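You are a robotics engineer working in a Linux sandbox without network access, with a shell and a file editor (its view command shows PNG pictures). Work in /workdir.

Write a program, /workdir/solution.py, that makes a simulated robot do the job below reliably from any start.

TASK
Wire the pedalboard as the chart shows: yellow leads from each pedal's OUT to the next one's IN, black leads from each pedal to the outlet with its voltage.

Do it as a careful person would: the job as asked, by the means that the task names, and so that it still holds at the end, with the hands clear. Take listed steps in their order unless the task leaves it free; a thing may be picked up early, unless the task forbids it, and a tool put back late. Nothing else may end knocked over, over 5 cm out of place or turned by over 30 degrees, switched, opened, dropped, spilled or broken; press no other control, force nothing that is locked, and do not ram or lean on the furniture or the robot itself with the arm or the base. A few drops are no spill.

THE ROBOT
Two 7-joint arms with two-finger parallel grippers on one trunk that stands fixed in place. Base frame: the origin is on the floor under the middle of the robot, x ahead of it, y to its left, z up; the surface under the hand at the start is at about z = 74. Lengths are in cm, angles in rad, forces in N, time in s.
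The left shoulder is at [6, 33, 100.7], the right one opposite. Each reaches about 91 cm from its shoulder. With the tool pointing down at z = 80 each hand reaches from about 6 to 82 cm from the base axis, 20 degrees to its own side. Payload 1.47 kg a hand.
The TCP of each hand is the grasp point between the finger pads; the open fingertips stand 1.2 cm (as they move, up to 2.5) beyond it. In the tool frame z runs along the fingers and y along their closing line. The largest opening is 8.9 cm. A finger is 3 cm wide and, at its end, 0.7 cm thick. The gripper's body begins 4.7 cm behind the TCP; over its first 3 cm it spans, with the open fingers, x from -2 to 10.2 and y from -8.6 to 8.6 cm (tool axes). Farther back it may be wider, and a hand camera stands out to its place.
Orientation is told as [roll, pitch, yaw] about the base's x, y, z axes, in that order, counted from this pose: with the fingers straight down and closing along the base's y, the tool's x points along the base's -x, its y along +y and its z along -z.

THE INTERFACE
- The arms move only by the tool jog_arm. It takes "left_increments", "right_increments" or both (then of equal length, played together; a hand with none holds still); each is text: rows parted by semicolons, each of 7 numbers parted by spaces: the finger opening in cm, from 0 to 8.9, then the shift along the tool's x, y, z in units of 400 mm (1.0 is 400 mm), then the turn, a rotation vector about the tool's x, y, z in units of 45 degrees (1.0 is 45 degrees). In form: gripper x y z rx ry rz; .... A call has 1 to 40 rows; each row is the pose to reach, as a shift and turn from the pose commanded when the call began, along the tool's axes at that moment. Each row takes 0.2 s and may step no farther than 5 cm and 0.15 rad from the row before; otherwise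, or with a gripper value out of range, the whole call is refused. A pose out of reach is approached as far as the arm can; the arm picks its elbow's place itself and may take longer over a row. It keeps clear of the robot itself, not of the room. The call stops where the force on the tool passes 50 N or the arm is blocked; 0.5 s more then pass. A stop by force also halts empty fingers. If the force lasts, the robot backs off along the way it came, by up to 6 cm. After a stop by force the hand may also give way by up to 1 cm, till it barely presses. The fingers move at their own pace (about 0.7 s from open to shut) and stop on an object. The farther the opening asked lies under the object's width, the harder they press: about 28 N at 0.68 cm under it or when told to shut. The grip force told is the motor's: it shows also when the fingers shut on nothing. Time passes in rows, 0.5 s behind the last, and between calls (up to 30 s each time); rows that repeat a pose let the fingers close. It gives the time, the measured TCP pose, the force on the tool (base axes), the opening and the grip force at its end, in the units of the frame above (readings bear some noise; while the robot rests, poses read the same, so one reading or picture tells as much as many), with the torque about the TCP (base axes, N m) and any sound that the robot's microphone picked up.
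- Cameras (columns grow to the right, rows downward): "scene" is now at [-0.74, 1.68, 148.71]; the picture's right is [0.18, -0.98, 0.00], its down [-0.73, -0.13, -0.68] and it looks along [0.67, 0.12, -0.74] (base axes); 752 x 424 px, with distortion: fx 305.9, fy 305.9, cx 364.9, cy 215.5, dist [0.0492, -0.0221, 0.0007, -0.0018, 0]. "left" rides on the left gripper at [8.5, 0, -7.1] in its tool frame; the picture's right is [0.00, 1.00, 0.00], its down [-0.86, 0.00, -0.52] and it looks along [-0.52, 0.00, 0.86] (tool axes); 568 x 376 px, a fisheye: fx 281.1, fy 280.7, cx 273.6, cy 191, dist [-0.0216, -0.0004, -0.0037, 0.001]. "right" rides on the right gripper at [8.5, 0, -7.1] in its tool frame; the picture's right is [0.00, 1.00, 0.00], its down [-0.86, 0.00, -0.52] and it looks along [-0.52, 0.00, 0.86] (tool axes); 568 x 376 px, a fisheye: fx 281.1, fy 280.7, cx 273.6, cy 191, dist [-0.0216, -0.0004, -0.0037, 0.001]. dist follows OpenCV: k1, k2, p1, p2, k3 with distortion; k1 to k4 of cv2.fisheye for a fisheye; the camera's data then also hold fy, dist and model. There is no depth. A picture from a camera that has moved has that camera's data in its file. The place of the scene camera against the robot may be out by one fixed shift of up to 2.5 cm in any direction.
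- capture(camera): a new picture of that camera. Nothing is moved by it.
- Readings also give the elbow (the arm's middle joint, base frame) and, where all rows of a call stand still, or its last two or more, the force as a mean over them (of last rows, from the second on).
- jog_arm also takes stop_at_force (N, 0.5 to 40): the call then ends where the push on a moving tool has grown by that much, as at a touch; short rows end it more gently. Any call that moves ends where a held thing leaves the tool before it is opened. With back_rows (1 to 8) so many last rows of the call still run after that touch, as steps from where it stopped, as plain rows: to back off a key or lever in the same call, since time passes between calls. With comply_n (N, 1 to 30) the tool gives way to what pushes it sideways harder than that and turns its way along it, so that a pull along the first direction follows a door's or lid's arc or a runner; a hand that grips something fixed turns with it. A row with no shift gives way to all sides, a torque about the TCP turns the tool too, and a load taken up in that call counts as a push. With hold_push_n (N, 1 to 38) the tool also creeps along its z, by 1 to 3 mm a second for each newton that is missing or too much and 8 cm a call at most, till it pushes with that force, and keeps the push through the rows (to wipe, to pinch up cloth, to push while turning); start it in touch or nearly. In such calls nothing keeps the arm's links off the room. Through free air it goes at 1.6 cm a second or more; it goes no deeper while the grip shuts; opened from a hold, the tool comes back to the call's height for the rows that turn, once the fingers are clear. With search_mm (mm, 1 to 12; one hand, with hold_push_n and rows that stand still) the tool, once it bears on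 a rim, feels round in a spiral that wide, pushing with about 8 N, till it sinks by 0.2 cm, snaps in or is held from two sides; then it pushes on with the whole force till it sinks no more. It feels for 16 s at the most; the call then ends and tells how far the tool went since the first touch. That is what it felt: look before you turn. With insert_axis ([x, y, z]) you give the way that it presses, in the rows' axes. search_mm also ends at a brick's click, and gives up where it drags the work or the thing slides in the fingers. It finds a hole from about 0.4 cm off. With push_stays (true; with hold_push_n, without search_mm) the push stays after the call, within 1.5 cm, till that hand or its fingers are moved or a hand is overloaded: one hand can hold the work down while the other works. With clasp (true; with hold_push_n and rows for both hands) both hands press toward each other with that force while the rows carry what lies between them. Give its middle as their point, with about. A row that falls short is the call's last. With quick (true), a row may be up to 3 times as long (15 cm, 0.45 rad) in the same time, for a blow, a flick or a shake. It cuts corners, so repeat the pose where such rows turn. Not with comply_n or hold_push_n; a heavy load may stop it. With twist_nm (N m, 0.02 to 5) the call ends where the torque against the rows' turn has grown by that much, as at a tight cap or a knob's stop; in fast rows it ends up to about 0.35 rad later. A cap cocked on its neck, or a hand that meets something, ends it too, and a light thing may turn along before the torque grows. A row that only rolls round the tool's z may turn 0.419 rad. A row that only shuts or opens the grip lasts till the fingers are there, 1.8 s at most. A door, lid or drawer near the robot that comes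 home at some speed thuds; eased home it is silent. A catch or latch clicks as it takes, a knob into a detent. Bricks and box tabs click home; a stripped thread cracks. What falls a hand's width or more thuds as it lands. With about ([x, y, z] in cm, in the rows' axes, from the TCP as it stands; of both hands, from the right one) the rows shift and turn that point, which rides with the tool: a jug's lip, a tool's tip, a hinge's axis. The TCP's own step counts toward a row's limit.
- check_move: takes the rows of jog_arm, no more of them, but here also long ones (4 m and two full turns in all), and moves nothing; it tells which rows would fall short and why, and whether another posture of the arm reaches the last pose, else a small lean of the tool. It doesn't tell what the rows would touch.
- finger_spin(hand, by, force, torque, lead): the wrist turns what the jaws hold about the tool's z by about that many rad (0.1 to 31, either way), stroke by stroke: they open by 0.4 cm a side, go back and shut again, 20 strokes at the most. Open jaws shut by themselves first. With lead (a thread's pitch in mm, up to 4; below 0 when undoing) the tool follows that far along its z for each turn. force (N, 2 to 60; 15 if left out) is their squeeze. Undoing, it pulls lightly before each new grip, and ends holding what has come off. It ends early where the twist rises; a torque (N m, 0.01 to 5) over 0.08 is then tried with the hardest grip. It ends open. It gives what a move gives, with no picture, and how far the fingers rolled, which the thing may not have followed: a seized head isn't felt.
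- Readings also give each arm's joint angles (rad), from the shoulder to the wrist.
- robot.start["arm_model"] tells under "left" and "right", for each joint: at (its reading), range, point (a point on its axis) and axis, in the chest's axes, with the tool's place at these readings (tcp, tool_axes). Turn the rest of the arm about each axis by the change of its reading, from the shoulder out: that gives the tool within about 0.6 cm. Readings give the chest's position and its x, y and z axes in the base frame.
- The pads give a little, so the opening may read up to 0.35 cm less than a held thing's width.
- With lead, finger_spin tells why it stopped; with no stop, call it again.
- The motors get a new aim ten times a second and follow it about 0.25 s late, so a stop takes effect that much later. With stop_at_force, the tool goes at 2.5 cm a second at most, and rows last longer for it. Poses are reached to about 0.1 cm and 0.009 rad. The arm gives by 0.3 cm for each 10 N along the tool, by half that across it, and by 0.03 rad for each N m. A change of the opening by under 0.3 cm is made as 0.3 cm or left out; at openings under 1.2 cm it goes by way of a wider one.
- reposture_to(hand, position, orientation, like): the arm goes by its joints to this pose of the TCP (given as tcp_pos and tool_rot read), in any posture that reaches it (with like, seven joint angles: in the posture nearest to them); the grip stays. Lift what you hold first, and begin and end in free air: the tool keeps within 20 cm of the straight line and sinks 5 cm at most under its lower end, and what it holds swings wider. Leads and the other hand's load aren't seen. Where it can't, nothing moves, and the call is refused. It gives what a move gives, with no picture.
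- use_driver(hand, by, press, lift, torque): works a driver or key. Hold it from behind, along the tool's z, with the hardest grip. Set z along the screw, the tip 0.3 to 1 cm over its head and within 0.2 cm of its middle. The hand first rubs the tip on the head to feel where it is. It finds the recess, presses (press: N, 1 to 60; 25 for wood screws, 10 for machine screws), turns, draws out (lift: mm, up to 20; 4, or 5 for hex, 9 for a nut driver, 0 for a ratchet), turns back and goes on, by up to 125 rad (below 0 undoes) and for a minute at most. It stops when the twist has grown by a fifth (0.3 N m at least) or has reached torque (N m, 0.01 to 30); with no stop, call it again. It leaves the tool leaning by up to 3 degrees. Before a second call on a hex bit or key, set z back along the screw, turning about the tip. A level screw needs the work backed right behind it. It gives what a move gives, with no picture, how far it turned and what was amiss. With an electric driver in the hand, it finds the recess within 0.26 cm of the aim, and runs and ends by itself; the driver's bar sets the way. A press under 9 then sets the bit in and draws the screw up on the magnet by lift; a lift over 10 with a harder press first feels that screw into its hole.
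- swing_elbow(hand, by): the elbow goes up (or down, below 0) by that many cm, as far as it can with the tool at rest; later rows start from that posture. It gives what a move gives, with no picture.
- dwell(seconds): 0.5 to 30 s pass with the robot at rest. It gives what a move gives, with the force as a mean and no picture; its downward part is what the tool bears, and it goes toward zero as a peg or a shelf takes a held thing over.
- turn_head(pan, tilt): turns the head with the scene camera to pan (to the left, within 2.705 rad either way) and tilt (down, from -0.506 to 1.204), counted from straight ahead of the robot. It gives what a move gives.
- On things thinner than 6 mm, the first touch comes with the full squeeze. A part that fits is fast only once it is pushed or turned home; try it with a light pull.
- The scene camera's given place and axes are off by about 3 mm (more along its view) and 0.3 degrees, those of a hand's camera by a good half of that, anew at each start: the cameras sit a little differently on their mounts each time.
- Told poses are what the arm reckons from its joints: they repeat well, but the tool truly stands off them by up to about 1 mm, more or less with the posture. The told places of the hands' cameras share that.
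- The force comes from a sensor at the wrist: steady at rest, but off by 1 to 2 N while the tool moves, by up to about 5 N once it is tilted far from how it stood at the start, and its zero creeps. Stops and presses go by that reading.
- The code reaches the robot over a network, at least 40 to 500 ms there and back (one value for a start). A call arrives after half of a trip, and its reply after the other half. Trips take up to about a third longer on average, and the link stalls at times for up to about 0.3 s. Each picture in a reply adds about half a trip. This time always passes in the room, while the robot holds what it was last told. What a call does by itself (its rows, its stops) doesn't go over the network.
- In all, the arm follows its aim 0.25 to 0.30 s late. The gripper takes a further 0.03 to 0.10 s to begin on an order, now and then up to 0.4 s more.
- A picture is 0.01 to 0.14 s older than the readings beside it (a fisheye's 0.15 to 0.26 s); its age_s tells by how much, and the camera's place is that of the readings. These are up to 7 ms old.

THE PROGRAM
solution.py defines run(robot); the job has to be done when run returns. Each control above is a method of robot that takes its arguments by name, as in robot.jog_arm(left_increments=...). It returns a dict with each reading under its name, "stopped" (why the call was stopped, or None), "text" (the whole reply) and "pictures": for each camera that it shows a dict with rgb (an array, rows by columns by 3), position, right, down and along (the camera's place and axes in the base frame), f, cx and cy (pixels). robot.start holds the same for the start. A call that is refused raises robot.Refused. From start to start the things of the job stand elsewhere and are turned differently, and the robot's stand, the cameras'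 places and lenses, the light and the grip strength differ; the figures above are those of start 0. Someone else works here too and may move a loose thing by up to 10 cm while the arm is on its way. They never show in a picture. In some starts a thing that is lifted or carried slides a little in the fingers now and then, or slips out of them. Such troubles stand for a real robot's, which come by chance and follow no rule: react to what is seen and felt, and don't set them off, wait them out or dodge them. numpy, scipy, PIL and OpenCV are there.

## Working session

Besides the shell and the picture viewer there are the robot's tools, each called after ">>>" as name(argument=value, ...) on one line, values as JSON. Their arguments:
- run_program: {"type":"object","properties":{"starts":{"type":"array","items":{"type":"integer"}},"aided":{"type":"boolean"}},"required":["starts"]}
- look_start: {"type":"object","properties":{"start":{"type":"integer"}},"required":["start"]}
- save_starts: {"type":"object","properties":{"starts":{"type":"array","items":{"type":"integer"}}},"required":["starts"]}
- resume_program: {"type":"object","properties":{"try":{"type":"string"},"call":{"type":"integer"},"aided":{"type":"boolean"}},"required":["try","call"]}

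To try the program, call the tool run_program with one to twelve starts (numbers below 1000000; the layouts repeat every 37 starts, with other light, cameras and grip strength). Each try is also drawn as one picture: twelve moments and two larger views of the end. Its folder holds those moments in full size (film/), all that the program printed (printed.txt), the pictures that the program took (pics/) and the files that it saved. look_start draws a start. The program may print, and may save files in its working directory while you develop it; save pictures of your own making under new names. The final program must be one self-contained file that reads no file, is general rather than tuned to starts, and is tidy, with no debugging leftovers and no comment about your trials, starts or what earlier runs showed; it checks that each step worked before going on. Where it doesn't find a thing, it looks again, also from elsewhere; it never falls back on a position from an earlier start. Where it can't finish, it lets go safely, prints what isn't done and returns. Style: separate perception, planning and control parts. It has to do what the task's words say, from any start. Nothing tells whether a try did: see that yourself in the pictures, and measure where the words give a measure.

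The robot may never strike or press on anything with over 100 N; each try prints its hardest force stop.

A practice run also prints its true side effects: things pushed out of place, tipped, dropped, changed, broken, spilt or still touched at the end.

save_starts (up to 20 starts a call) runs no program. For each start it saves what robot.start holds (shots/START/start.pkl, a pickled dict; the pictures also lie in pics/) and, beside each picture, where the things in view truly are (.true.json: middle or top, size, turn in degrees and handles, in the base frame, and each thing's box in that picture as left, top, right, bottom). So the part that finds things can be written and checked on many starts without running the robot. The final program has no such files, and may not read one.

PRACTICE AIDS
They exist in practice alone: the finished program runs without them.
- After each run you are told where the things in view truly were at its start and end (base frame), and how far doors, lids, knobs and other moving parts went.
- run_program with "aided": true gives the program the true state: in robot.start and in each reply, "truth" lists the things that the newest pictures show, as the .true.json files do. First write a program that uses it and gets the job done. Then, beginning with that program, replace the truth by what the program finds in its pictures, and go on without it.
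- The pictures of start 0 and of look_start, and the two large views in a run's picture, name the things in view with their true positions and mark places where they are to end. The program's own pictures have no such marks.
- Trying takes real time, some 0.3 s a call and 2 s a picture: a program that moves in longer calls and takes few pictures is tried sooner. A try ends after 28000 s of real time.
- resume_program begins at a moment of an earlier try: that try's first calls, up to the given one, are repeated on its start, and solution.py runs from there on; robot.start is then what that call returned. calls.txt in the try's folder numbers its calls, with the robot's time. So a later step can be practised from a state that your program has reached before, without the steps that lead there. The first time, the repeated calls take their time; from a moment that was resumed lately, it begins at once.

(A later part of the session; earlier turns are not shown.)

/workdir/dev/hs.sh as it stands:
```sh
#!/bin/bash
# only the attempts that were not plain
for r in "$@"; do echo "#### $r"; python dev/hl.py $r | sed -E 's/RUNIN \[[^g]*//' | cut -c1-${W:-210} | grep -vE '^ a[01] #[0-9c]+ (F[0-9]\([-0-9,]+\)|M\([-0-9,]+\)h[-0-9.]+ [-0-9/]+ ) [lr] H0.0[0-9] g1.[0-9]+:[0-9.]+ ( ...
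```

```bash
cd /workdir; cat src/30_plan.py
```

```text
# -------------------------------------------------------------------- planning

CARRY_RISE, HOVER_RISE, CLEAR_RISE, TRAVEL_RISE = 8.5, 9.5, 12.5, 19.0
LEAST_MARGIN, CROWDED, HANDS_APART = 1.5, 0.07, 16.4
GRIP_BACK, BACK_OUT, HANGING_TILT = 2.2, 4.0, 0.6
HAUL_RISE, HAUL_SWINGS = 9.5, (1.45, 0.3, -0.7, 1.55)


def reach_margin(shoulder, pose):
    """How far the wrist is inside the shell that the arm reaches."""
    fingers = pose.axes[:, 2]
    way = shoulder - (pose.at - 24.7 * fingers)
    span = np.hypot(np.linalg.norm(np.cross(way, fingers)) - 7.6, way @ fingers)
    return min(64.9 - span, span - 12.0)


def reach_cost(shoulder, *poses):
    margin = min(reach_margin(shoulder, pose) for pose in poses)
    return np.inf if margin < LEAST_MARGIN else 0.3 * ramp(margin, 5.0, LEAST_MARGIN)


def within_reach(shoulder, pose):
    """The nearest pose at this height that the arm reaches with ease."""
    outward = ahead(bearing(pose.at - shoulder))
    for shift in sorted(np.arange(-40, 20.0), key=abs):
        if reach_margin(shoulder, pose.moved(shift * outward)) > 2.5:
            return pose.moved(shift * outward)
    return pose


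def unwound(shoulder, at, heading):
    """This heading, with the whole turns that keep the wrist within its range."""
    azimuth = bearing(at - shoulder)
    return azimuth + wrap(heading - azimuth)


def hits_board(pose, opening, board, taken):
    """Whether the gripper at this pose would touch the board, a pedal or a seated plug."""
    half = opening / 2
    outline = [(1.6, half + 0.7, 2.5), (1.6, half + 1.2, 1.8), (1.6, half + 1.3, 0.0), (1.6, half + 1.9, -1.4),
               (1.5, 4.6, -2.6), (1.5, 5.8, -3.8)]
    parts = [box_corners((-x, 0, x), np.linspace(-y, y, 7), (z,)) for x, y, z in outline]
    parts.append(box_corners(np.linspace(-3.0, 10.2, 8), np.linspace(-7, 7, 9), (-4.7,)))
    points = pose.at + np.concatenate(parts) @ pose.axes.T
    (u, v), rise, spare = board.local(points), points[:, 2] - TABLE_Z, 0.5
    over = board.distance(points) < spare + 0.3
    hit = (over & (rise < PEDAL_RISE + spare)) | (over & (u > 2.0) & (rise < KNOB_RISE + spare))
    for socket in taken:
        hit |= (u > -BARREL - BOOT - spare) & (u < 0) & (abs(v - SOCKETS[socket]) < 1.1) & (rise < SOCKET_RISE + 1.1)
    return hit.any()


def plan_order(board, plugs):
    """The links in the order of work, each with the place along the board at which to look for its lead.

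    The patch leads, whose loose plugs these are, are used from left to right as they lie,
    but a link whose finished loop would cover the next lead waits until that one is used.
    """
    us, vs = board.local(np.reshape([plug.middle for plug in plugs], (-1, 3)))
    places = np.percentile(vs, (100, 50, 0)) if len(plugs) > 4 else [1.3 * link.place for link in PATCH_LINKS]

    def covers(link, place):
        return np.any((us > -16) & (vs < place - 5) & (vs > SOCKETS[link.sockets[1]] - 3.5))

    return dict(sorted(zip(PATCH_LINKS, places), key=lambda pair: covers(*pair))
                + [(link, 30 * np.sign(link.place)) for link in POWER_LINKS])


def plan_steadying(board, socket, shoulder):
    """Poses, best first, at which the hand of this shoulder bears on a bare top while the other works at the socket."""
    poses = []
    for u, v in BARE_TOPS:
        apart, touch = np.sign(shoulder[1]) * (v - SOCKETS[socket]), board.point(u, v, PEDAL_RISE)
        for tilt in np.arange(0.1, 0.9, 0.1) if apart > HANDS_APART else ():
            pose = Pose(touch, bearing(touch - shoulder), tilt)
            pose = pose.moved(-pose.axes @ [-1.2, 0.0, FINGER_REACH])
            if reach_margin(shoulder, pose.moved(5.0 * UP)) > 3.0:
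                poses.append((0.1 * apart + 0.6 * max(18.0 - apart, 0) + 2 * tilt, pose))
                break
    return [pose for _, pose in sorted(poses, key=lambda pair: pair[0])]


@dataclass
class Grasp:
    """One way to take a plug; direct if the same hand can also seat it."""
    hand: str
    plug: Plug
    socket: str
    pose: Pose
    opening: float
    crowding: float
    direct: bool
    cost: float


def hold_for(kind, tilt, back, aside):
    """The hold with the fingertips just off the table and the pads' middle so far back from the shoulder."""
    lift = 0.06 + 1.2 * np.sin(tilt)
    held = Held(kind, np.array([0.0, aside, FINGER_REACH - (kind.radius - lift) / np.cos(tilt)]), tilt)
    held.shoulder = held.shoulder + back * held.way
    return held


def plan_grasp(table, plug, socket, arm, taken):
    """This arm's best way to take the plug for that socket, or None."""
    board, kind, grasps = table.board, plug.kind, []
    heading = unwound(arm.shoulder, plug.middle, plug.heading)
    steadied = 0.0 if plan_steadying(board, socket, arm.shoulder * [1, -1, 1]) else np.inf
    for tilt, back, (slack, shift) in itertools.product((0.1, 0.25), (GRIP_BACK, 2.5),
                                                        ((1.2, 0.0), (0.8, 0.0), (1.0, 0.2), (1.0, -0.2))):
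        held, opening = hold_for(kind, tilt, back, arm.camera_bias), 2 * kind.radius + slack
        aside = shift * ahead(heading + np.pi / 2)
        pose = held.pose_for(plug.shoulder + aside, heading)
        cost = reach_cost(arm.shoulder, pose)
        if np.isinf(cost) or hits_board(pose, opening, board, taken):
            continue
        onward = steadied + reach_cost(arm.shoulder, held.pose_for(board.socket(socket), board.heading))
        crowding = table.crowding(plug.along(-back), heading, kind.radius + 0.4, opening / 2 + 0.85, shift)
        cost += min(onward, 2.5) + 12 * crowding + 2 * tilt + 0.3 * back - 0.2 * slack + 0.2 * abs(shift) - 0.62
        grasps.append(Grasp(arm.hand, plug, socket, pose, opening, crowding, np.isfinite(onward), cost))
    return min(grasps, key=lambda grasp: grasp.cost, default=None)


def plan_run_in(table, grasp, arm, taken):
    """How far ahead of the grasp the fingers are to come down, to slide back from there; and the crowding there.

    From above the plug, a cord that arches over it shows behind it. Sliding fingers push such a cord away.
    """
    plug, options = grasp.plug, []
    for run in (0.0, 2.4, 3.8):
        landing = grasp.pose.moved(run * ahead(plug.heading))
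        if not run or is_free(landing, grasp.opening, table.board, arm, taken):
            under, behind = (table.crowding(plug.along(run - GRIP_BACK - back), plug.heading, plug.kind.radius + 0.4,
                                            grasp.opening / 2 + 0.85, 0.0) for back in (0.0, 2.0))
            under = under if run else grasp.crowding
            options.append((under + 0.5 * behind + 0.012 * run, run, under))
    log('  RUNIN', np.array(options).round(2).tolist())  #DEV
    return min(options)[1:]


def cord_costs(table, plug, plugs):
    """The other plugs that show clearly, each with the cost of following this plug's cord to it."""
    others = [other for other in plugs if other is not plug and other.score > 0.65]
    _, reached = table.follow(plug.kind, plug.tail, plug.heading + np.pi, others)
    return {other: cost for other, (cost, _) in zip(others, reached)}


def find_twin(table, plug, plugs):
    """The other plug of a loose lead: the one its cord runs to, else the one that lies beside it."""
    costs = {other: min(cost, 9 + 2 * abs(np.linalg.norm(other.middle - plug.middle) - 4.0)
                        + 2 * abs((other.middle - plug.middle) @ ahead(plug.heading))
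                        + 4 * abs(wrap(other.heading - plug.heading)))
             for other, cost in cord_costs(table, plug, plugs).items()}
    return min(costs, key=costs.get) if min(costs.values(), default=np.inf) < 16 else None


def without_untouched(table, plugs, bystanders):
    """The plugs and the bystanders, each without the leads that still lie with both ends where they lay."""
    in_place = [plug for plug in plugs if any(plug.is_like(other) for other in bystanders)]
    untouched = [plug for plug in in_place if find_twin(table, plug, in_place)]
    return [[plug for plug in group if not any(plug.is_like(other) for other in untouched)]
            for group in (plugs, bystanders)]


def rate_mates(table, kind, anchor, plugs, bystanders, ties):
    """What one view tells of the other end of the lead in the anchor socket, as (doubt, cord's path, plug or None).

    A plug is the mate if the cord leads to it far better than to any other loose plug. It is the mate too
    if there is one plug more within the cord's reach than the bystanders account for, and it fits best by far.
    The ties gather, over the views, how well each plug's cord leads to another loose plug.
    """
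    tail = table.board.tail(anchor)
    plugs, bystanders = without_untouched(table, plugs, bystanders)
    near, expected = ([plug for plug in group if np.linalg.norm(plug.tail - tail) < kind.cord + 2]
                      for group in (plugs, bystanders))
    shown, reached = table.follow(kind, tail, table.board.heading + np.pi, near)
    ties.update({plug: min([25.0, *cord_costs(table, plug, plugs).values()]) for plug in near})
    merits = [min(tie for other, tie in ties.items() if other.is_like(plug)) - min(cost, 25.0)
              - 10 * any(plug.is_like(other) for other in bystanders) - 10 * ramp(plug.score, 0.75, 0.55)
              for plug, (cost, _) in zip(near, reached)]
    log('  MATES', len(shown) / 2, 'expected', len(expected), [(np.array(table.board.local(p.middle)).round(1).tolist(), round(float(p.heading), 1), round(float(p.score), 2), round(float(c), 1), round(float(m), 1)) for p, (c, _), m in zip(near, reached, merits)])  #DEV
    guesses = [(40 - 0.25 * len(shown), shown, None)]
    if near:
        best, (second, first) = np.argmax(merits), sorted(merits + [-np.inf])[-2:]
        cost, path = reached[best]
        surplus = sum(plug.score > 0.72 for plug in near) > len(expected)
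        if first > 10 and first > second + 4:
            guesses.append((0.0, path, near[best]))
        elif surplus and first > -5 and first > second + 10:
            guesses.append((min(cost, 22) - 14, path if cost < 60 else shown, near[best]))
        elif first > -5 and cost < 22:
            guesses.append((cost + 8, path, None))
    return min(guesses, key=lambda guess: guess[0])


def runs_under_board(table, ends):
    """Whether the cord of these plugs runs under the board, where it may lie round a foot."""
    paths = [table.follow(end.kind, end.tail, end.heading + np.pi)[0] for end in ends]
    paths = [path[:int(2 * ends[0].kind.cord / len(ends))] for path in paths]
    lost = [path[-1] + 3.0 * ahead(bearing(path[-1] - path[-4])) for path in paths if 4 < len(path) < 28]
    return table.board.distance(np.vstack(paths + lost)).min() < 1.0


def find_stray(table, kind):
    """The path of a cord as far as it shows outside the finished ones, or None."""
    u, v = table.board.local(table.grid)
    cord = table.yellow if kind is PATCH else table.black * table.dark_line
    outside = ramp(np.maximum(abs(v) - 23, -u - 19), 0, 4) * (table.hidden == 0)
    evidence = cv2.blur(cord, (3, 3)) * outside * (table.room[1] > 1.5) * (u < BOARD_DEPTH)
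    if evidence.max() < 0.5:
        return None
    point, headings = table.grid.reshape(-1, 3)[evidence.argmax()], np.radians(np.arange(0, 180, 10))
    lines = point + np.linspace(-1.5, 1.5, 13)[:, None, None] * ahead(headings)
    heading = headings[table.read(cord, lines).mean(0).argmax()]
    halves = [table.follow(kind, point, heading + turn)[0] for turn in (np.pi, 0)]
    back, forth = (half[np.cumsum(table.read(outside, half) == 0) == 0] for half in halves)
    return np.vstack([back[::-1], forth[1:]]) if len(back) + len(forth) > 14 else None


def plan_draw(table, plug):
    """How far a patch lead is to be drawn pin first, to come out from under a power lead that lies across it."""
    path = table.follow(plug.kind, plug.tail, plug.heading + np.pi)[0][:int(2 * plug.kind.cord) - 6]
    behind, side = (plug.tail - path) @ ahead(plug.heading), ahead(run_of(path) + np.pi / 2)
    black = cv2.dilate(table.black * table.dark_line, disc(7))
    crossed = (behind > 2.0) & np.all([table.read(black, path + out * side) > 0.6 for out in (-1.7, 0, 1.7)], axis=0)
    return behind.max() - behind[crossed].min() + 3.5 if plug.kind is PATCH and crossed.any() else 0.0


def open_ground(table, points):
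    """How well a plug could be taken at each of these places: 0 at best, else below."""
    from_leads, from_edge = (table.read(layer, points) for layer in table.room)
    from_board = table.board.distance(points)
    return (np.minimum(from_leads - 3.5, 0) + np.minimum(from_board - 10, 0) * 0.6
            + np.minimum(from_edge - 6, 0) * ramp(from_board, 5, 7))


def spots_before(board):
    return board.point(*box_corners(np.arange(-26, -7.0), np.arange(-42, 43.0), (0,))[:, :2].T)


def plan_set_down(table, near, shoulders, tether=None):
    """A bare spot near this one within reach of all these shoulders, and within a tether (point, length)."""
    spots = spots_before(table.board)
    score = open_ground(table, spots) + 0.5 * open_ground(table, spots + 2.5 * ahead(table.board.heading))
    score -= 0.05 * np.linalg.norm((spots - near)[:, :2], axis=1)
    for shoulder in shoulders:
        distance = np.linalg.norm((spots - shoulder)[:, :2], axis=1)
        score -= np.maximum(distance - 65, 0) + np.maximum(30 - distance, 0)
    if tether:
        score -= 2 * np.maximum(np.linalg.norm(spots - tether[0], axis=1) - tether[1], 0)
    return spots[score.argmax()]


def plan_lift(board, kind, shoulder, start):
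    """The poses that take a held lead out from the board and up over the table until it hangs free."""
    u, v = board.local(start.at)
    up = start.risen(10.0)
    high = replace(start, at=board.point(-18, np.clip(v, -28, 28), kind.cord + 8))
    return [up, within_reach(shoulder, up.moved(-max(u + 17, 0) * ahead(board.heading))), within_reach(shoulder, high)]


def plan_hauls(board, kind, shoulder, start):
    """Ways to draw a lead out flat from round a foot of the board, each with the poses that slacken it first."""
    v, hauls = board.local(start.at)[1], []
    foot = board.point(1.5, FOOT_PLACE * np.sign(v) if abs(v) > 15 else v, HAUL_RISE)
    for swing in HAUL_SWINGS:
        way = board.heading + np.pi - np.sign(v) * swing
        slack, taut = (foot + length * ahead(way) for length in (18.0, kind.cord + 7))
        heading = unwound(shoulder, taut, way)
        hauls.append([within_reach(shoulder, Pose(at, heading, start.tilt)) for at in (slack, taut)])
    return hauls


def plan_landing(table, kind, socket, shoulder, tried):
    """Where the lower plug of a hanging lead is to touch down: on bare table, a cord's length from the socket."""
    spots, tail = spots_before(table.board), table.board.tail(socket)
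    score = np.mean([open_ground(table, spots + share * (tail - spots)) for share in (0.0, 0.15, 0.3)], axis=0)
    score -= 0.5 * abs(np.linalg.norm(spots - tail, axis=1) - (kind.cord - 1))
    score -= 0.3 * abs(table.board.local(spots)[0] + 19)
    score -= 0.3 * np.maximum(np.linalg.norm((spots - shoulder)[:, :2], axis=1) - 62, 0)
    for spot in tried:
        score -= 2.0 * ramp(np.linalg.norm(spots - spot, axis=1), 6, 2)
    return spots[score.argmax()]


def laying_arc(kind, shoulder, landing, goal):
    """The poses that lay a hanging lead out from the landing to the goal, taut, so that it can't fold up."""
    over = Pose(landing + (kind.cord + 8) * UP, goal.heading, HANGING_TILT)
    span = np.linalg.norm((goal.at - landing)[:2])
    arc = [over.toward(goal, share).risen(np.sqrt(max((kind.cord + 6 - 5 * share) ** 2 - (share * span) ** 2, 150)))
           for share in (0.25, 0.5, 0.75, 0.9)]
    return [within_reach(shoulder, pose) for pose in [over] + arc] + [goal]


@dataclass
class Cord:
    """A cord as one view shows it: its path, with each point's distance along it from the loose plug's middle.

    The plug is None if it doesn't show; the tether is where the other end is fast, if it is.
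    """
    kind: Kind
    path: np.ndarray
    leashes: np.ndarray
    plug: Plug = None
    tether: np.ndarray = None

    @property
    def arcs(self):
        """Each point's distance along the cord from its other end."""
        return self.kind.cord + STUB - self.leashes


@dataclass
class Lay:
    """A new way for a cord to lie: the place and the turn for each point of its path, and its plug's place."""
    points: np.ndarray
    turns: np.ndarray
    plug: np.ndarray


def run_of(path):
    """The heading at each point of a path, counting whole turns."""
    return np.unwrap(bearing(np.gradient(ndimage.gaussian_filter1d(path, 1.5, axis=0, mode='nearest'), axis=0)))


def is_on_top(table, point):
    return table.read(table.room[1], point[None])[0] > 0.8


def shifted_lays(table, cord):
    """A loose lead moved as it is, so that its plug comes to other places."""
    spots = spots_before(table.board)
    apart = np.linalg.norm(spots - cord.plug.middle, axis=1)
    best = np.argsort(0.1 * apart + 9 * (apart < 5) - open_ground(table, spots))[:150:5]
    return [Lay(cord.path + spot - cord.plug.middle, np.zeros(len(cord.path)), spot) for spot in spots[best]]


def trailed_lays(cord):
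    """A cord dragged straight off from where it is lost to sight, so that its hidden plug comes after it."""
    end = cord.path[cord.leashes.argmin()]
    return [Lay(end + np.outer(cord.leashes + out, way), np.zeros(len(cord.path)), end + out * way)
            for out in (4.0, 7.0, 11.0) for way in ahead(np.radians(np.arange(0, 360, 15)))]


def swung_lays(board, cord):
    """A lead with one plug seated, led straight out and then round a wide bend, which it keeps by itself."""
    steps, outward = np.arange(0, cord.kind.cord + STUB, 0.5), board.heading + np.pi
    index, run = np.minimum(np.round(2 * cord.arcs).astype(int), len(steps) - 1), run_of(cord.path)
    bent, lays = run - run[0] + wrap(run[0] - outward), []
    for share, side, swing in itertools.product((0.3, 0.45, 0.55), (-1, 1), np.radians(np.arange(50, 131, 20))):
        bend = side * swing * ramp(steps - share * cord.kind.cord, -5, 5)
        points = cord.tether - SOCKET_RISE * UP + 0.47 * np.cumsum(ahead(outward + bend), axis=0)
        lays.append(Lay(points[index], bend[index] - bent, points[-1]))
    return lays


@dataclass
class Tug:
    """Where to pinch a cord, or else a plug, and where to take it, so that the plug comes to lie on bare table."""
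    hand: str
    pinch: Pose
    opening: float
    cost: float
    plug: Plug = None
    goal: Pose = None


def pinch_at(point, heading, tilt=0.0):
    """The pose with the fingertips on the table at this place."""
    tips = Pose(point, heading, tilt).risen(1.2 * abs(np.sin(tilt)))
    return tips.moved(-FINGER_REACH * tips.axes[:, 2])


def is_free(pose, opening, board, arm, taken):
    return (abs(pose.heading - bearing(pose.at - arm.shoulder)) < 3.15
            and np.isfinite(reach_cost(arm.shoulder, pose)) and not hits_board(pose, opening, board, taken))


def cord_pinches(table, cord, arm, taken):
    """This arm's pinches on the cord, each with the index of its point on the path."""
    kind, run, pinches = cord.kind, run_of(cord.path), []
    for k in np.flatnonzero((cord.leashes > 4.5) & (cord.leashes < kind.cord - 8))[::2]:
        point = table.view.flatten(cord.path[k], TABLE_Z + kind.cord_radius)
        cost = 30 * table.crowding(point, run[k], kind.cord_radius + 0.45, 1.8, 0.0) + 0.2 * cord.leashes[k]
        if is_on_top(table, point):
            pinches += [(Tug(arm.hand, pinch_at(point, heading), 2.2, cost), k)
                        for heading in wrap(run[k]) + np.pi * np.arange(-2, 3)]
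    return [(tug, k) for tug, k in pinches if is_free(tug.pinch, tug.opening, table.board, arm, taken)]


def plug_pinches(table, plug, arm, taken):
    """This arm's best pinches on a plug, anywhere on its barrel and with the hand leaning as it has to."""
    opening, pinches = 2 * plug.kind.radius + 1.0, []
    for heading in plug.heading + np.pi * np.arange(-2, 3):
        options = []
        for back, tilt in itertools.product((3.0, 2.2, 1.3, 0.4, -0.4), (0.0, 0.25, -0.25, 0.45)):
            pinch = pinch_at(plug.along(-back), heading, tilt)
            if is_free(pinch, opening, table.board, arm, taken):
                crowding = table.crowding(plug.along(-back), heading, plug.kind.radius + 0.4, opening / 2 + 0.85, 0.0)
                cost = 1.0 + 30 * crowding + abs(tilt) + 0.2 * abs(back - 1.3)
                options.append(Tug(arm.hand, pinch, opening, cost, plug))
        pinches += sorted(options, key=lambda tug: tug.cost)[:2]
    return pinches


def plan_tugs(table, cord, lays, arm, taken):
    """This arm's tugs on a lead, by its cord or by the plug if that is known, toward one of the lays."""
    grounds, tugs = open_ground(table, np.array([lay.plug for lay in lays])), []
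    pinches = cord_pinches(table, cord, arm, taken)
    pinches += [(tug, -1) for tug in plug_pinches(table, cord.plug, arm, taken)] if cord.plug else []
    for (tug, k), (lay, ground) in itertools.product(pinches, zip(lays, grounds)):
        goal = pinch_at(lay.plug if tug.plug else lay.points[k], tug.pinch.heading + lay.turns[k], tug.pinch.tilt)
        turn, travel = abs(lay.turns[k]), np.linalg.norm(goal.at - tug.pinch.at)
        cost = tug.cost - ground + 0.2 * turn + 3 * max(turn - 2.6, 0) + 0.05 * travel * bool(tug.plug)
        slack = cord.tether is None or tug.plug or np.linalg.norm((goal.at - cord.tether)[:2]) < cord.arcs[k]
        if slack and is_on_top(table, goal.at) and is_free(goal, tug.opening, table.board, arm, taken):
            tugs.append(replace(tug, goal=goal, cost=cost + 0.01 * np.linalg.norm(tug.pinch.at - arm.shoulder)))
    return tugs
```

```bash
cd /workdir; cat src/20_table.py
```

```text
def disc(radius):
    size = 2 * int(round(radius)) + 1
    return cv2.getStructuringElement(cv2.MORPH_ELLIPSE, (size, size))


def ramp(value, low, high):
    return np.clip((value - low) / (high - low), 0, 1)


def masked_blur(image, mask, sigma):
    """The image smoothed over the masked pixels alone, and carried on into the gaps between them."""
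    total, weight = 0.0, 1e-12
    for scale, share in ((1, 1.0), (4, 0.02), (16, 1e-4)):
        small = [cv2.resize(layer, None, fx=1 / (2 * scale), fy=1 / (2 * scale), interpolation=cv2.INTER_AREA)
                 for layer in (image * mask, mask)]
        blurred = [cv2.resize(cv2.GaussianBlur(layer, (0, 0), sigma / 2), image.shape[::-1]) for layer in small]
        total, weight = total + share * blurred[0], weight + share * blurred[1]
    return total / weight


class TableMap:
    """What one view shows of the leads, laid flat at the height of a lying plug."""
    SCALE = 8
    Z = TABLE_Z + 0.55

    def __init__(self, view, board):
        self.view, self.board = view, board
        span = min(1.4 * (view.position[2] - TABLE_Z), 42)
        self.grid = level_grid(*(view.position[:2, None] + [-span, span]).ravel(), self.Z, self.SCALE)
        self.origin = self.grid[0, 0]
        self.rgb = view.sample(self.grid)
        self.hidden = self._behind_board()
        self.seen = (view.sample(self.grid, view.open_pixels()) > 0.99) & (self.hidden == 0)
        self._classify()

    def cells(self, points):
        return (points[..., :2] - self.origin[:2]) * self.SCALE

    def read(self, layer, points, outside=0.0):
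        cells = np.moveaxis(self.cells(points), -1, 0)
        return ndimage.map_coordinates(layer, cells, np.float32, order=1, cval=outside)

    def colour(self, kind):
        return self.yellow if kind is PATCH else self.black

    def barrel(self, kind):
        return self.yellow if kind is PATCH else self.glossy_black

    def _behind_board(self):
        corners = box_corners((-0.5, BOARD_DEPTH), (-BOARD_HALF - 0.1, BOARD_HALF + 0.1), (1.4, 3.0))
        cases = box_corners((-0.1, BOARD_DEPTH), (-BOARD_HALF + 1.2, BOARD_HALF - 1.2), (PEDAL_RISE + 0.2,))
        flat = self.view.flatten(self.board.point(*np.r_[corners, cases].T), self.Z)
        hidden = np.zeros(self.grid.shape[:2], np.uint8)
        cv2.fillConvexPoly(hidden, cv2.convexHull(np.round(self.cells(flat)[:, ::-1]).astype(np.int32)), 1)
        return hidden

    def _find_top(self, blank):
        """The table top: the hull of the large blank patches."""
        _, labels, stats, _ = cv2.connectedComponentsWithStats(blank.astype(np.uint8))
        large = np.flatnonzero(stats[1:, cv2.CC_STAT_AREA] > 60 * self.SCALE ** 2) + 1
        top = np.zeros(blank.shape, np.uint8)
        if len(large):
            cv2.fillConvexPoly(top, cv2.convexHull(cv2.findNonZero(np.isin(labels, large).astype(np.uint8))), 1)
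        return top > 0

    def _classify(self):
        """Split the picture into table top, yellow, black and bare metal, each from 0 to 1."""
        red, green, blue = cv2.split(cv2.GaussianBlur(self.rgb, (0, 0), 0.6))
        u, v = self.board.local(self.grid)
        tint = cv2.GaussianBlur((blue - red) / (blue + red + 20), (0, 0), 1.2)
        sure = self.seen & (u > -22) & (abs(v) < 42)
        usual_tint, usual_blue = (np.median(layer[sure if sure.sum() > 500 else self.seen]) for layer in (tint, blue))
        blank = self.seen & (tint > 0.35 * usual_tint) & (blue > 0.35 * usual_blue)
        blank = cv2.morphologyEx(blank.astype(np.uint8), cv2.MORPH_OPEN, disc(3))
        self.top = self._find_top(blank)
        inner = (cv2.erode(blank, disc(2)) * self.top).astype(np.float32)
        light, warmth = (masked_blur(layer, inner, self.SCALE) + 1e-3 for layer in (green, red / (blue + 5)))

        on, bright = self.seen & self.top, green / light
        self.yellow = ramp(((red + green) / 2 - blue) / light, 0.0, 0.5) * on
        plain = ramp(self.yellow, 0.5, 0.1) * on
        grey = ramp(red / (blue + 5) / warmth, 1.1, 1.3) * plain
        self.black = ramp(bright, 0.78, 0.52) * plain
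        self.metal = np.maximum(grey * ramp(bright, 0.62, 0.88), ramp(bright, 1.15, 1.35) * plain)
        self.pin = np.maximum(self.metal, 0.8 * np.maximum(grey, self.black))
        self.glossy_black = np.maximum(self.black, grey * ramp(bright, 1.0, 0.8))
        self.dark_line = ramp(cv2.morphologyEx(np.minimum(bright, 1), cv2.MORPH_BLACKHAT, disc(4)), 0.1, 0.28) * plain
        self.thing = np.maximum(self.yellow, np.maximum(self.black, self.metal))

    def _plug_score(self, kind, shoulders, headings):
        """How well a plug of this kind fits at each of these places, at most 1; its pin may be under the board."""
        way, side = ahead(headings), ahead(headings + np.pi / 2)

        def mean(layer, alongs, acrosses):
            spots = np.array(list(itertools.product(alongs, acrosses)))
            points = shoulders[..., None, :] + spots[:, :1] * way[..., None, :] + spots[:, 1:] * side[..., None, :]
            return self.read(layer, points).mean(-1)

        colour, body = self.colour(kind), (-0.45, -1.0, -1.6, -2.2)
        barrel = mean(self.barrel(kind), body, (-kind.radius + 0.2, 0, kind.radius - 0.2))
        beside = mean(colour, body, (-kind.radius - 0.3, kind.radius + 0.3))
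        shine, pins = (self.pin, np.linspace(0.5, 2.7, 5)) if kind is PATCH else (self.metal, (0.3, 0.5, 0.7))
        pin = mean(shine, pins, (-0.1, 0.1)) - 0.5 * mean(shine, pins, (-0.7, 0.7))
        pin += 0.4 * mean(self.hidden, pins, (0.0,))
        boot = mean(self.black, (-3.1, -3.4), (-0.08, 0.08)) - 0.6 * mean(self.black, (-3.3, -3.6), (-0.7, 0.7))
        front = mean(self.barrel(kind), (0.6, 0.85), (-0.45, 0, 0.45))
        fit = 0.3 * barrel - 0.2 * beside + 0.45 * np.minimum(pin / 0.65, 1) + 0.25 * boot - 0.15 * front
        return fit - 1.5 * np.maximum(0.75 - barrel, 0) - np.maximum(0.2 - pin, 0)

    def plugs(self, kind):
        """The loose plugs of this kind."""
        kernel = disc(0.75 * kind.radius * self.SCALE).astype(np.float32)
        thick = cv2.filter2D(self.barrel(kind), -1, kernel / kernel.sum()) > 0.7
        middles = self.grid[::2, ::2][thick[::2, ::2]]
        if not len(middles):
            return []
        headings = np.radians(np.arange(0, 360, 10.0))
        shoulders = middles[:, None] + ahead(headings) * BARREL / 2
        scores = self._plug_score(kind, shoulders, np.broadcast_to(headings, shoulders.shape[:2]))
        turns, scores = scores.argmax(1), scores.max(1)
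        found = []
        while scores.max() > 0.35:
            best = scores.argmax()
            plug = self._refine(kind, shoulders[best, turns[best]], headings[turns[best]])
            scores[np.linalg.norm(middles - middles[best], axis=1) < 1.0] = 0
            if plug.score > 0.5 and not any(plug.overlaps(other) for other in found):
                found.append(plug)
        return found

    def find_again(self, plug):
        """This plug as this view shows it, or None."""
        return next((other for other in self.plugs(plug.kind) if other.is_like(plug, 1.6)), None)

    def _refine(self, kind, shoulder, heading):
        middle = shoulder - ahead(heading) * BARREL / 2
        moves = box_corners(*[np.arange(-2, 3)] * 3)
        for step in (0.16, 0.07):
            middles = middle + moves * [step, step, 0]
            headings = heading + moves[:, 2] * step / 2
            scores = self._plug_score(kind, middles + ahead(headings) * BARREL / 2, headings)
            weight = np.exp((scores - scores.max()) / 0.012)
            middle, heading = weight @ middles / weight.sum(), weight @ headings / weight.sum()
        middle = self.view.flatten(middle, TABLE_Z + kind.radius)
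        return Plug(kind, middle + ahead(heading) * BARREL / 2, wrap(heading), scores.max(),
                    np.linalg.norm(middle - self.view.position))

    def crowding(self, centre, heading, inner, outer, shift):
        """The share of the strips beside this line, where the fingers land and close, that is not bare table."""
        acrosses = np.r_[np.linspace(inner, outer + shift, 7), -np.linspace(inner, outer - shift, 7)]
        spots = np.array(list(itertools.product(np.linspace(-PAD_HALF, PAD_HALF, 17), acrosses)))
        points = centre + spots[:, :1] * ahead(heading) + spots[:, 1:] * ahead(heading + np.pi / 2)
        return np.mean(self.read(self.thing, points) > 0.55)

    def cord_beside(self, kind, point, heading):
        """The shift from this place onto the cord that runs by it with this heading, or None."""
        shifts = np.outer(np.linspace(-2.5, 2.5, 101), ahead(heading + np.pi / 2))
        stretch = point + np.outer(np.linspace(-0.8, 0.8, 9), ahead(heading))
        points = self.view.flatten(stretch + shifts[:, None], self.Z)
        cover = ndimage.gaussian_filter1d(self.read(self.colour(kind), points).mean(1), 3)
        best = np.argmax(cover - 0.15 * np.linalg.norm(shifts, axis=1))
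        return shifts[best] if cover[best] > 0.3 else None

    def room(self):
        """For each cell, how far it is from the nearest lead and from the table's edge."""
        leads = cv2.morphologyEx((np.maximum(self.yellow, self.black) > 0.55).astype(np.uint8), cv2.MORPH_OPEN, disc(1))
        top = np.pad(self.top.astype(np.uint8), 1)
        return (cv2.distanceTransform(1 - leads, cv2.DIST_L2, 3) / self.SCALE,
                cv2.distanceTransform(top, cv2.DIST_L2, 3)[1:-1, 1:-1] / self.SCALE)

    def follow(self, kind, start, heading, plugs=()):
        """Follow a cord from start, by a beam search for a smooth path along its colour.

        Gives the path as far as the cord shows, and for each of the plugs the cost and the path of reaching it.
        """
        step, turns = 0.5, np.linspace(-0.45, 0.45, 11)
        near_yellow = cv2.dilate(self.yellow, disc(2))
        dark = np.maximum(self.black, self.dark_line) * (1 - 0.5 * near_yellow)
        own, crossing = (self.yellow, self.black) if kind is PATCH else (dark, near_yellow)
        evidence = cv2.blur(np.maximum(own, 0.41 * crossing), (2, 2), anchor=(0, 0))
        misfit = np.where(self.seen & (self.room[1] > 0.5), 1 - np.minimum(evidence / 0.75, 1), 0.45)
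        shifts = np.linspace(-0.4, 0.4, 5)
        paths = (self.view.flatten(start, self.Z) + shifts[:, None] * ahead(heading + np.pi / 2))[:, None]
        headings, bends, costs = np.full(5, float(heading)), np.zeros(5), shifts ** 2
        shown, gain, reached = paths[2] + np.outer((0, step), ahead(heading)), 0.0, [(np.inf, None)] * len(plugs)
        for count in range(1, int(1.25 * kind.cord / step)):
            parents, bend = np.repeat(np.arange(len(costs)), len(turns)), np.tile(turns, len(costs))
            way = headings[parents] + bend
            ends = paths[parents, -1] + step * ahead(way)
            astray = self.read(misfit, ends, 0.45)
            cost = costs[parents] + astray + 2.0 * bend ** 2 + 2.0 * (bend - bends[parents]) ** 2
            order, grain = np.argsort(cost), np.where(astray > 0.44, 2.0, 1.0)[:, None]
            keys = (np.round(np.c_[ends[:, :2] / 0.25, way / 0.15] / grain) * grain)[order] @ [1e7, 1e3, 1]
            kept = order[np.sort(np.unique(keys, return_index=True)[1])[:900]]
            paths = np.concatenate([paths[parents[kept]], ends[kept, None]], 1)
            headings, bends, costs = way[kept], bend[kept], cost[kept]
            if 0.35 * count - costs[0] > gain and count * step < 1.1 * kind.cord:
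                shown, gain = paths[0], 0.35 * count - costs[0]
            for k, plug in enumerate(plugs):
                miss = np.linalg.norm(paths[:, -1, :2] - plug.tail[:2], axis=1)
                total = (costs + (miss / 0.6) ** 2 + (wrap(headings - plug.heading) / 0.6) ** 2
                         + ((count * step - kind.cord) / 3.5) ** 2)
                if total.min() < reached[k][0]:
                    reached[k] = total.min(), paths[total.argmin()]
        return shown, reached
```

```bash
cd /workdir; sed -n 160,300p src/50_job.py
```

```text
        """The cost of beginning the link with this plug; with it the plug, its twin, the grasp and whether to hoist.

        Of the power leads, the one nearest the board goes first, before finished cords cover it.
        A lead lies in a U. If the turn to its socket opens the U, the twin stays on the bare table;
        if it closes it, the twin swings round toward the board.
        """
        twin = find_twin(table, plug, plugs)
        unfinished = any(len(self.taken & set(other.sockets)) == 1 for other in CHART if other.kind is link.kind)
        if unfinished and not twin:
            return None
        twin_side = np.sign((twin.middle - plug.middle) @ ahead(plug.heading + np.pi / 2)) if twin else 0.0
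        socket = link.sockets[1] if link.kind is PATCH and twin_side > 0 else link.sockets[0]
        grasp = self.best_grasp(table, plug, socket)
        ends = [plug, twin] if twin else [plug]
        hoist = runs_under_board(table, ends)
        u, v = table.board.local(np.mean([end.middle for end in ends], axis=0))
        if link.kind is PATCH:
            cost = 0.3 * abs(v - self.order[link]) + 1.0 * hoist
        else:
            hoist |= u > -6 or np.linalg.norm(plug.middle - table.board.socket(socket)) < 20
            cost = 0.2 * abs(v) + 6.0 * ramp(-v * np.sign(link.place), 0, 15)
        cost += 2.0 * (not twin) + 3.0 * ramp(plug.score, 0.85, 0.65)
        if grasp:
            closing = ramp(twin_side * (table.board.heading - grasp.pose.heading), 0.3, 1.2)
            cost += grasp.cost + 2.0 * closing * (not hoist)
        else:
            pinches = [tug for arm in self.arms.values() for tug in plug_pinches(table, plug, arm, self.taken)]
            cost += min([8.0] + [tug.cost for tug in pinches]) + (3.0 if link.kind is PATCH else 0.4)
            cost += self.missed(plug)
        return cost, plug, twin, grasp, hoist

    def second_end(self, link, anchor, socket):
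        """Work toward seating the other plug of the lead in the anchor socket; False if there is no way to."""
        table, path, plug = self.find_mate(link, anchor)
        kind, tail = link.kind, table.board.tail(anchor)
        grasp = plug and self.best_grasp(table, plug, socket)
        log('  grasp', grasp and (grasp.hand, grasp.crowding, grasp.direct, grasp.cost))  #DEV
        if not grasp or self.missed(plug) > (grasp.crowding < 2 * CROWDED):
            arcs = np.linspace(0, kind.cord, len(path)) if plug else 0.5 * np.arange(len(path))
            cord = Cord(kind, path, kind.cord + STUB - arcs, plug, tail)
            overhangs = not plug and not is_on_top(table, path[-1] + 2 * (path[-1] - path[-2]))
            if overhangs and self.tug(table, cord, trailed_lays(cord)):
                return True
            if self.tug(table, cord, swung_lays(table.board, cord)):
                return True
        if grasp:
            self.place(grasp, tail, False)
        return bool(grasp)

    def find_mate(self, link, anchor):
        """Look for the other end of the seated lead: gives a view, the cord's path in it, and the plug or None."""
        kind, v, guesses, ties = link.kind, SOCKETS[anchor], [], {}
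        side = self.mate_sides.get(anchor, np.sign(v))
        for u, shift in ((-20, 3 if kind is PATCH else 11), (-12, 16), (-23, -10), (-26, 8)):
            table = self.survey(u, v + side * shift)
            plugs = self.loose_plugs(table, kind)
            doubt, path, plug = rate_mates(table, kind, anchor, plugs, self.bystanders[link], ties)
            guesses.append((doubt, table, path, plug))
            if doubt <= 0:
                break
        if min(guess[0] for guess in guesses) > 36:
            self.find_board()
        return min(guesses, key=lambda guess: guess[0])[1:]

    # ---- one plug

    def place(self, grasp, tether, hoist, draw=0.0):
        """Pick the plug up and seat it; tether is where its cord's other end is fast, if it is."""
        arm = self.arms[grasp.hand]
        held = self.pick(arm, grasp)
        if not held:
            self.misses.append(grasp.plug)
            arm.withdraw()
            return
        self.lift(arm, held, draw)
        if grasp.direct:
            self.deliver(arm, held, grasp.socket, tether, hoist)
        else:
            self.set_down(arm, held, grasp.socket, tether)

    def deliver(self, arm, held, socket, tether, hoist):
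        """Take the held plug to its socket and seat it; else lay it down and see whether the board has moved."""
        if self.carry(arm, held, socket, tether, hoist):
            view = arm.look()
            seen = self.check_hold(arm, held, view)
            if not seen:
                arm.let_go(held.kind)
                return
            if self.track_board(arm, view) and self.insert(arm, seen, socket):
                return
        self.set_down(arm, held, socket, tether)
        self.find_board()

    def pick(self, arm, grasp):
        """Look again from just above the plug, then take it; gives the hold, or None."""
        self.go(arm, grasp.pose)
        if not arm.move(grasp.pose.risen(HOVER_RISE), opening=2.8):
            return None
        table = TableMap(arm.look(), self.board)
        plug = table.find_again(grasp.plug)
        close = plug and plan_grasp(table, plug, grasp.socket, arm, self.taken)
        log('HOVER', [] if not plug else (plug.shoulder - grasp.plug.shoulder, round(plug.heading - grasp.plug.heading, 2), round(plug.score, 2)), close and (close.crowding, close.opening, close.pose.tilt))  #DEV
        if not close:
            return None
        run, crowding = plan_run_in(table, close, arm, self.taken)
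        if not self.missed(grasp.plug) and (crowding > CROWDED or shows_moved(table.view, self.board)):
            return None
        pose = replace(close.pose, heading=grasp.pose.heading + wrap(close.pose.heading - grasp.pose.heading))
        if not arm.come_round(pose, close.opening, run):
            return None
        arm.grip(0.0)
        shoulder = (plug.shoulder - arm.pose.at) @ arm.axes
        held = Held(plug.kind, np.array([shoulder[0], arm.camera_bias, shoulder[2]]), arm.pose.tilt)
        held = self.check_hold(arm, held, arm.look())
        if not held or not 1.72 < held.shoulder[0] < 3.0:
            arm.let_go(plug.kind)
            return None
        return held

    @staticmethod
    def check_hold(arm, held, view):
        """The hold as this view of the hand's camera shows it, or None if the plug is not in the fingers."""
        seen = abs(arm.gap - 2 * held.kind.radius) < 0.25 and measure_held(view, held)
        log('HOLD', arm.gap, held.shoulder, np.array(seen))  #DEV
        if not seen:
            return None
        arm.sightings.append(held.shoulder[1] + seen[1])
        shoulder = held.shoulder + seen[0] * held.way
        shoulder[1] = arm.camera_bias
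        return Held(held.kind, shoulder, held.tilt)

    def lift(self, arm, held, draw):
        """Draw the held plug so far pin first and raise it; if its pin is under something, back it out instead."""
        start = arm.pose.moved(0.3 * UP)
        tip = start.at + start.axes @ (held.shoulder + held.kind.pin * held.way)
        for shift in (draw if self.board.distance(tip) > 1.0 else -BACK_OUT, -BACK_OUT):
            low = start.moved(shift * ahead(start.heading))
            if shift and is_free(low, arm.gap, self.board, arm, self.taken):
                log('SLIDE', shift)  #DEV
                arm.move(start, low, step=0.5, stop_at_force=8.0)
            if arm.move(arm.pose.risen(CARRY_RISE + 1.5), step=0.5, stop_at_force=5.0):
```

```bash
cd /workdir; W=400 dev/hs.sh 037_start130 | head -80; ls runs/037_start130 | head; cat dev/t_f.py dev/t_stray.py dev/util.py dev/t_m.py
```

```text
#### 037_start130

== DELAY 12V, POWER 12V
 a0 #0c450 TUG(-21,-43>-12,-35) THUD@468
 a1 #7c474 F1(-12,-36)notwin r H0.00 g1.20:1.98 g1.20:1.96 SNAP
 a2 #11c507 M- M- M- M(-9,8)h-1.9 409/-3  nograsp TUG(-13,-11>-14,-12)
 a3 #17c529 M- M- M- M(-9,8)h-1.9 444/-2  nograsp TUG(-7,-21>-17,-21)
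 a4 #22c549 M- M- M- M(-9,8)h-1.9 407/-4  nograsp TUG(-12,-17>-11,-22)
 a5 #27c570 M(-2,-28)h0.1 13/12  nograsp TUG(-7,-28>-14,-27)
 a6 #30c584 M(-2,-28)h0.1 14/11  nograsp TUG(-4,-28>-7,-35) SHIFT None
 a7 #32c591 M(-2,-28)h0.1 14/11  nograsp TUG(-7,-28>-19,-27)
 a8 #35c605 M(-2,-28)h0.0 14/11  nograsp TUG(-16,-20>-19,-17)
 a9 #37c618 NOBOARD ANEW DELAY 12V False
 a10 #38c622 M(-2,-28)h-0.0 15/10  nograsp TUG(-17,-17>-19,-11)
 a11 #40c634 M(-2,-28)h-0.0 14/11  nograsp TUG(-15,-15>-14,-18)
 a12 #42c646 M(-2,-28)h0.0 14/11  nograsp TUG(-4,-28>-21,-33) SHIFT None
 a13 #44c653 M(-2,-28)h0.0 15/10  nograsp TUG(-16,-22>-11,-24)
 a14 #46c665 M(-2,-28)h0.0 15/10 M(-2,-27)h-0.0 16/4 M(-1,-30)h0.0 14/8 M(-1,0)h1.5 52/-4  nograsp TUG(-14,-23>-22,-17)
 a15 #51c685 M(-2,-28)h-0.0 15/10  nograsp TUG(-15,-15>-15,-7) NOBOARD END
calls.txt
film
film.png
log.txt
pics
printed.txt
shot000.pkl
shot001.pkl
shot002.pkl
shot003.pkl
from dev.t_m import *
# python -m dev.t_f u0,u1,v0,v1 run:shot shot ...
args=sys.argv[1:]; u0,u1,v0,v1=map(float,args.pop(0).split(','))
ims=[]
for spec in args:
    if ':' in spec: d,spec=spec.split(':'); d=d if '_' in d else d.replace('s','_start')
    im=flat(d,int(spec),u0=u0,u1=u1,v0=v0,v1=v1,sc=380/(v1-v0)); cv2.putText(im,d,(45,15),0,0.45,(255,0,0),1); ims.append(im)
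save('v/a.png',mont(ims,4))
from dev.t_m import *
class A:
    def __init__(s,hand): s.hand=hand; s.shoulder=np.array([6,33 if hand=='left' else -33,100.7]); s.camera_bias=0
arms=[A('left'),A('right')]; ims=[]
def log(*a): pass
import dev.util as U; U.log=log
taken=set(SOCKETS)
for spec in sys.argv[1:]:
    if ':' in spec: d,spec=spec.split(':'); d=d if '_' in d else d.replace('s','_start')
    i,*anchor=spec.split('@'); i=int(i); m=TableMap(shot(d,i),board_at(d,i)); im=show(m); t0=time.time()
    if anchor:
        a=anchor[0].replace('_',' '); kind=POWER if a[-1]=='V' else PATCH
        path=m.follow(kind,m.board.tail(a),m.board.heading+np.pi)[0]
        cords=[Cord(kind,path,kind.cord+STUB-0.5*np.arange(len(path)),None,m.board.tail(a))]
        print('overhangs',not is_on_top(m, path[-1] + 2 * (path[-1] - path[-2])))
    else:
        path=find_stray(m,POWER)
        cords=[] if path is None else [Cord(POWER,path[::k],2*STUB+0.5*np.arange(len(path))) for k in (1,-1)]
    for c,col in zip(cords,((255,0,0),(0,255,0))):
        cv2.polylines(im,[np.array([pt(m,q) for q in path])],False,(255,0,255),1)
        tug=min((t for arm in arms for t in plan_tugs(m,c,trailed_lays(c),arm,taken)),key=lambda t:t.cost,default=None)
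        if tug:
            cv2.arrowedLine(im,pt(m,tug.pinch.at),pt(m,tug.goal.at),col,2); print(d,i,len(path)/2,tug.hand,np.array(m.board.local(tug.pinch.at)),np.array(m.board.local(tug.goal.at)),round(float(tug.cost),1),round(time.time()-t0,1))
    if not cords: print(d,i,'none')
    ims.append(cv2.resize(up(im),None,fx=0.6,fy=0.6,interpolation=cv2.INTER_AREA))
save('v/a.png',mont(ims,4))
import sys,pickle,glob,json,time,types
sys.path.insert(0,'/workdir')
from mont import mont,save
for f in sorted(glob.glob('/workdir/src/*.py')): exec(compile(open(f).read(),f,'exec'))
np.set_printoptions(precision=2,suppress=True,linewidth=200)
def mkview(p):
    st=p['state']; h=p['cam']
    return View(p,np.array(st[h+'_tcp_pos']),tool_axes(st[h+'_tool_rot']),st[h+'_finger_gap'])
def shots(d): return pickle.load(open(f'/workdir/runs/{d}/shots.pkl','rb'))
def truth(s):
    th={}
    for c in ['scene','left','right']:
        for t in json.load(open(f'/workdir/shots/{s%37}/pics/000_{c}.true.json'))['things']: th[(t['name'],tuple(t['centre']))]=t
    return list(th.values())
def show(m,layers=False):
    im=m.rgb.copy(); im[~m.seen]*=0.4
    if layers: im=np.dstack([np.maximum(m.yellow,m.metal),np.maximum(np.maximum(m.yellow,m.metal),0.15*m.top),np.maximum(m.black,m.metal)])*255
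    return np.ascontiguousarray(im.astype(np.uint8))
def pt(m,p): return tuple(int(round(v)) for v in m.cells(np.asarray(p))[::-1])
def drawplug(im,m,p,col=(255,0,0)):
    s=ahead(p.heading+np.pi/2)*(p.kind.radius+0.3)
    cv2.polylines(im,[np.array([pt(m,q) for q in (p.along(-2.6)+s,p.shoulder+s,p.along(p.kind.pin+0.5),p.shoulder-s,p.along(-2.6)-s)])],True,col,1)
def up(im): return np.ascontiguousarray(im[::-1,::-1])
def rawshot(d,i): return pickle.load(open(f'/workdir/runs/{d}/shot{i:03d}.pkl','rb'))
WB=[True]
@functools.lru_cache(None)
def gains_of(d,cam):
    for e in [d]+[x.split('/')[-1] for x in sorted(glob.glob('/workdir/runs/*_'+d.split('_')[1]))[::-1]]:
        try:
            if not open(f'/workdir/runs/{e}/log.txt').read(50).lstrip().startswith('1 '): continue
            for i in (0,1):
                p=rawshot(e,i)
                if p['cam']==cam: return white_balance(mkview(p))
        except FileNotFoundError: pass
    return np.ones(3,np.float32)
def shot(d,i):
    p=rawshot(d,i); v=mkview(p)
    if WB[0]: v.rgb=v.rgb*gains_of(d,p['cam'])
    return v
def nshots(d): return len(glob.glob(f'/workdir/runs/{d}/shot[0-9]*.pkl'))
def allshots(d): return [shot(d,i) for i in range(nshots(d))]
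def tilt_of(v): return np.arcsin(v.axes[2,0])
from dev.util import *
import re
def board_at(d,i):
    b=None
    for l in open(f'/workdir/runs/{d}/log.txt'):
        m=re.match(r'\s*\[shot (\d+)',l)
        if m and int(m[1])>i: break
        if l.startswith('BOARD ['): x,y,h=map(float,l[7:l.index("]")].split()); b=Board(x,y,h/100)
    return b
def flat(d,i,u0=-28,u1=4,v0=0,v1=46,sc=10):
    v=shot(d,i); b=board_at(d,i)
    U,V=np.meshgrid(np.arange(u1,u0,-1/sc),np.arange(v1,v0,-1/sc),indexing='ij')
    im=np.clip(v.sample(b.point(U,V,0.55))*1.25,0,255).astype(np.uint8).copy()
    cv2.putText(im,str(i),(5,15),0,0.5,(255,0,0),1); return im
if __name__=='__main__':
    d=sys.argv[1]; v0,v1=map(float,sys.argv[2].split(',')); idx=[int(i) for i in sys.argv[3:]]
    save('v/a.png',mont([flat(d,i,v0=v0,v1=v1) for i in idx],3))
```

```bash
cd /workdir; python -m dev.t_f -34,6,-48,6 037s130:7 11 12 14 17 22 27 30 && cp v/a.png v/b.png; python -m dev.t_stray 037s130:11@DELAY_12V 12@DELAY_12V 13@DELAY_12V 14@DELAY_12V 27@DELAY_12V
```

```text
overhangs False
037_start130 11 32.5 right [ -7.77 -20.76] [-20.76 -27.54] 7.2 0.7
overhangs False
037_start130 12 31.5 right [ -7.17 -20.9 ] [-20.86 -26.65] 3.1 0.6
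overhangs False
037_start130 13 31.5 right [-9.68 -7.24] [-21.22 -16.83] 4.4 0.6
overhangs True
037_start130 14 26.5 right [-24.7  -13.07] [-11.63 -28.94] 2.6 0.9
overhangs False
037_start130 27 35.5 right [-15.63 -20.9 ] [-17.32  -7.13] 4.0 1.1Traceback (most recent call last):
  File "<frozen runpy>", line 203, in _run_module_as_main
  File "<frozen runpy>", line 88, in _run_code
  File "/workdir/dev/t_f.py", line 7, in <module>
    im=flat(d,int(spec),u0=u0,u1=u1,v0=v0,v1=v1,sc=380/(v1-v0)); cv2.putText(im,d,(45,15),0,0.45,(255,0,0),1); ims.append(im)
  File "/workdir/dev/t_m.py", line 13, in flat
    im=np.clip(v.sample(b.point(U,V,0.55))*1.25,0,255).astype(np.uint8).copy()
                        ^^^^^^^
AttributeError: 'NoneType' object has no attribute 'point'
```

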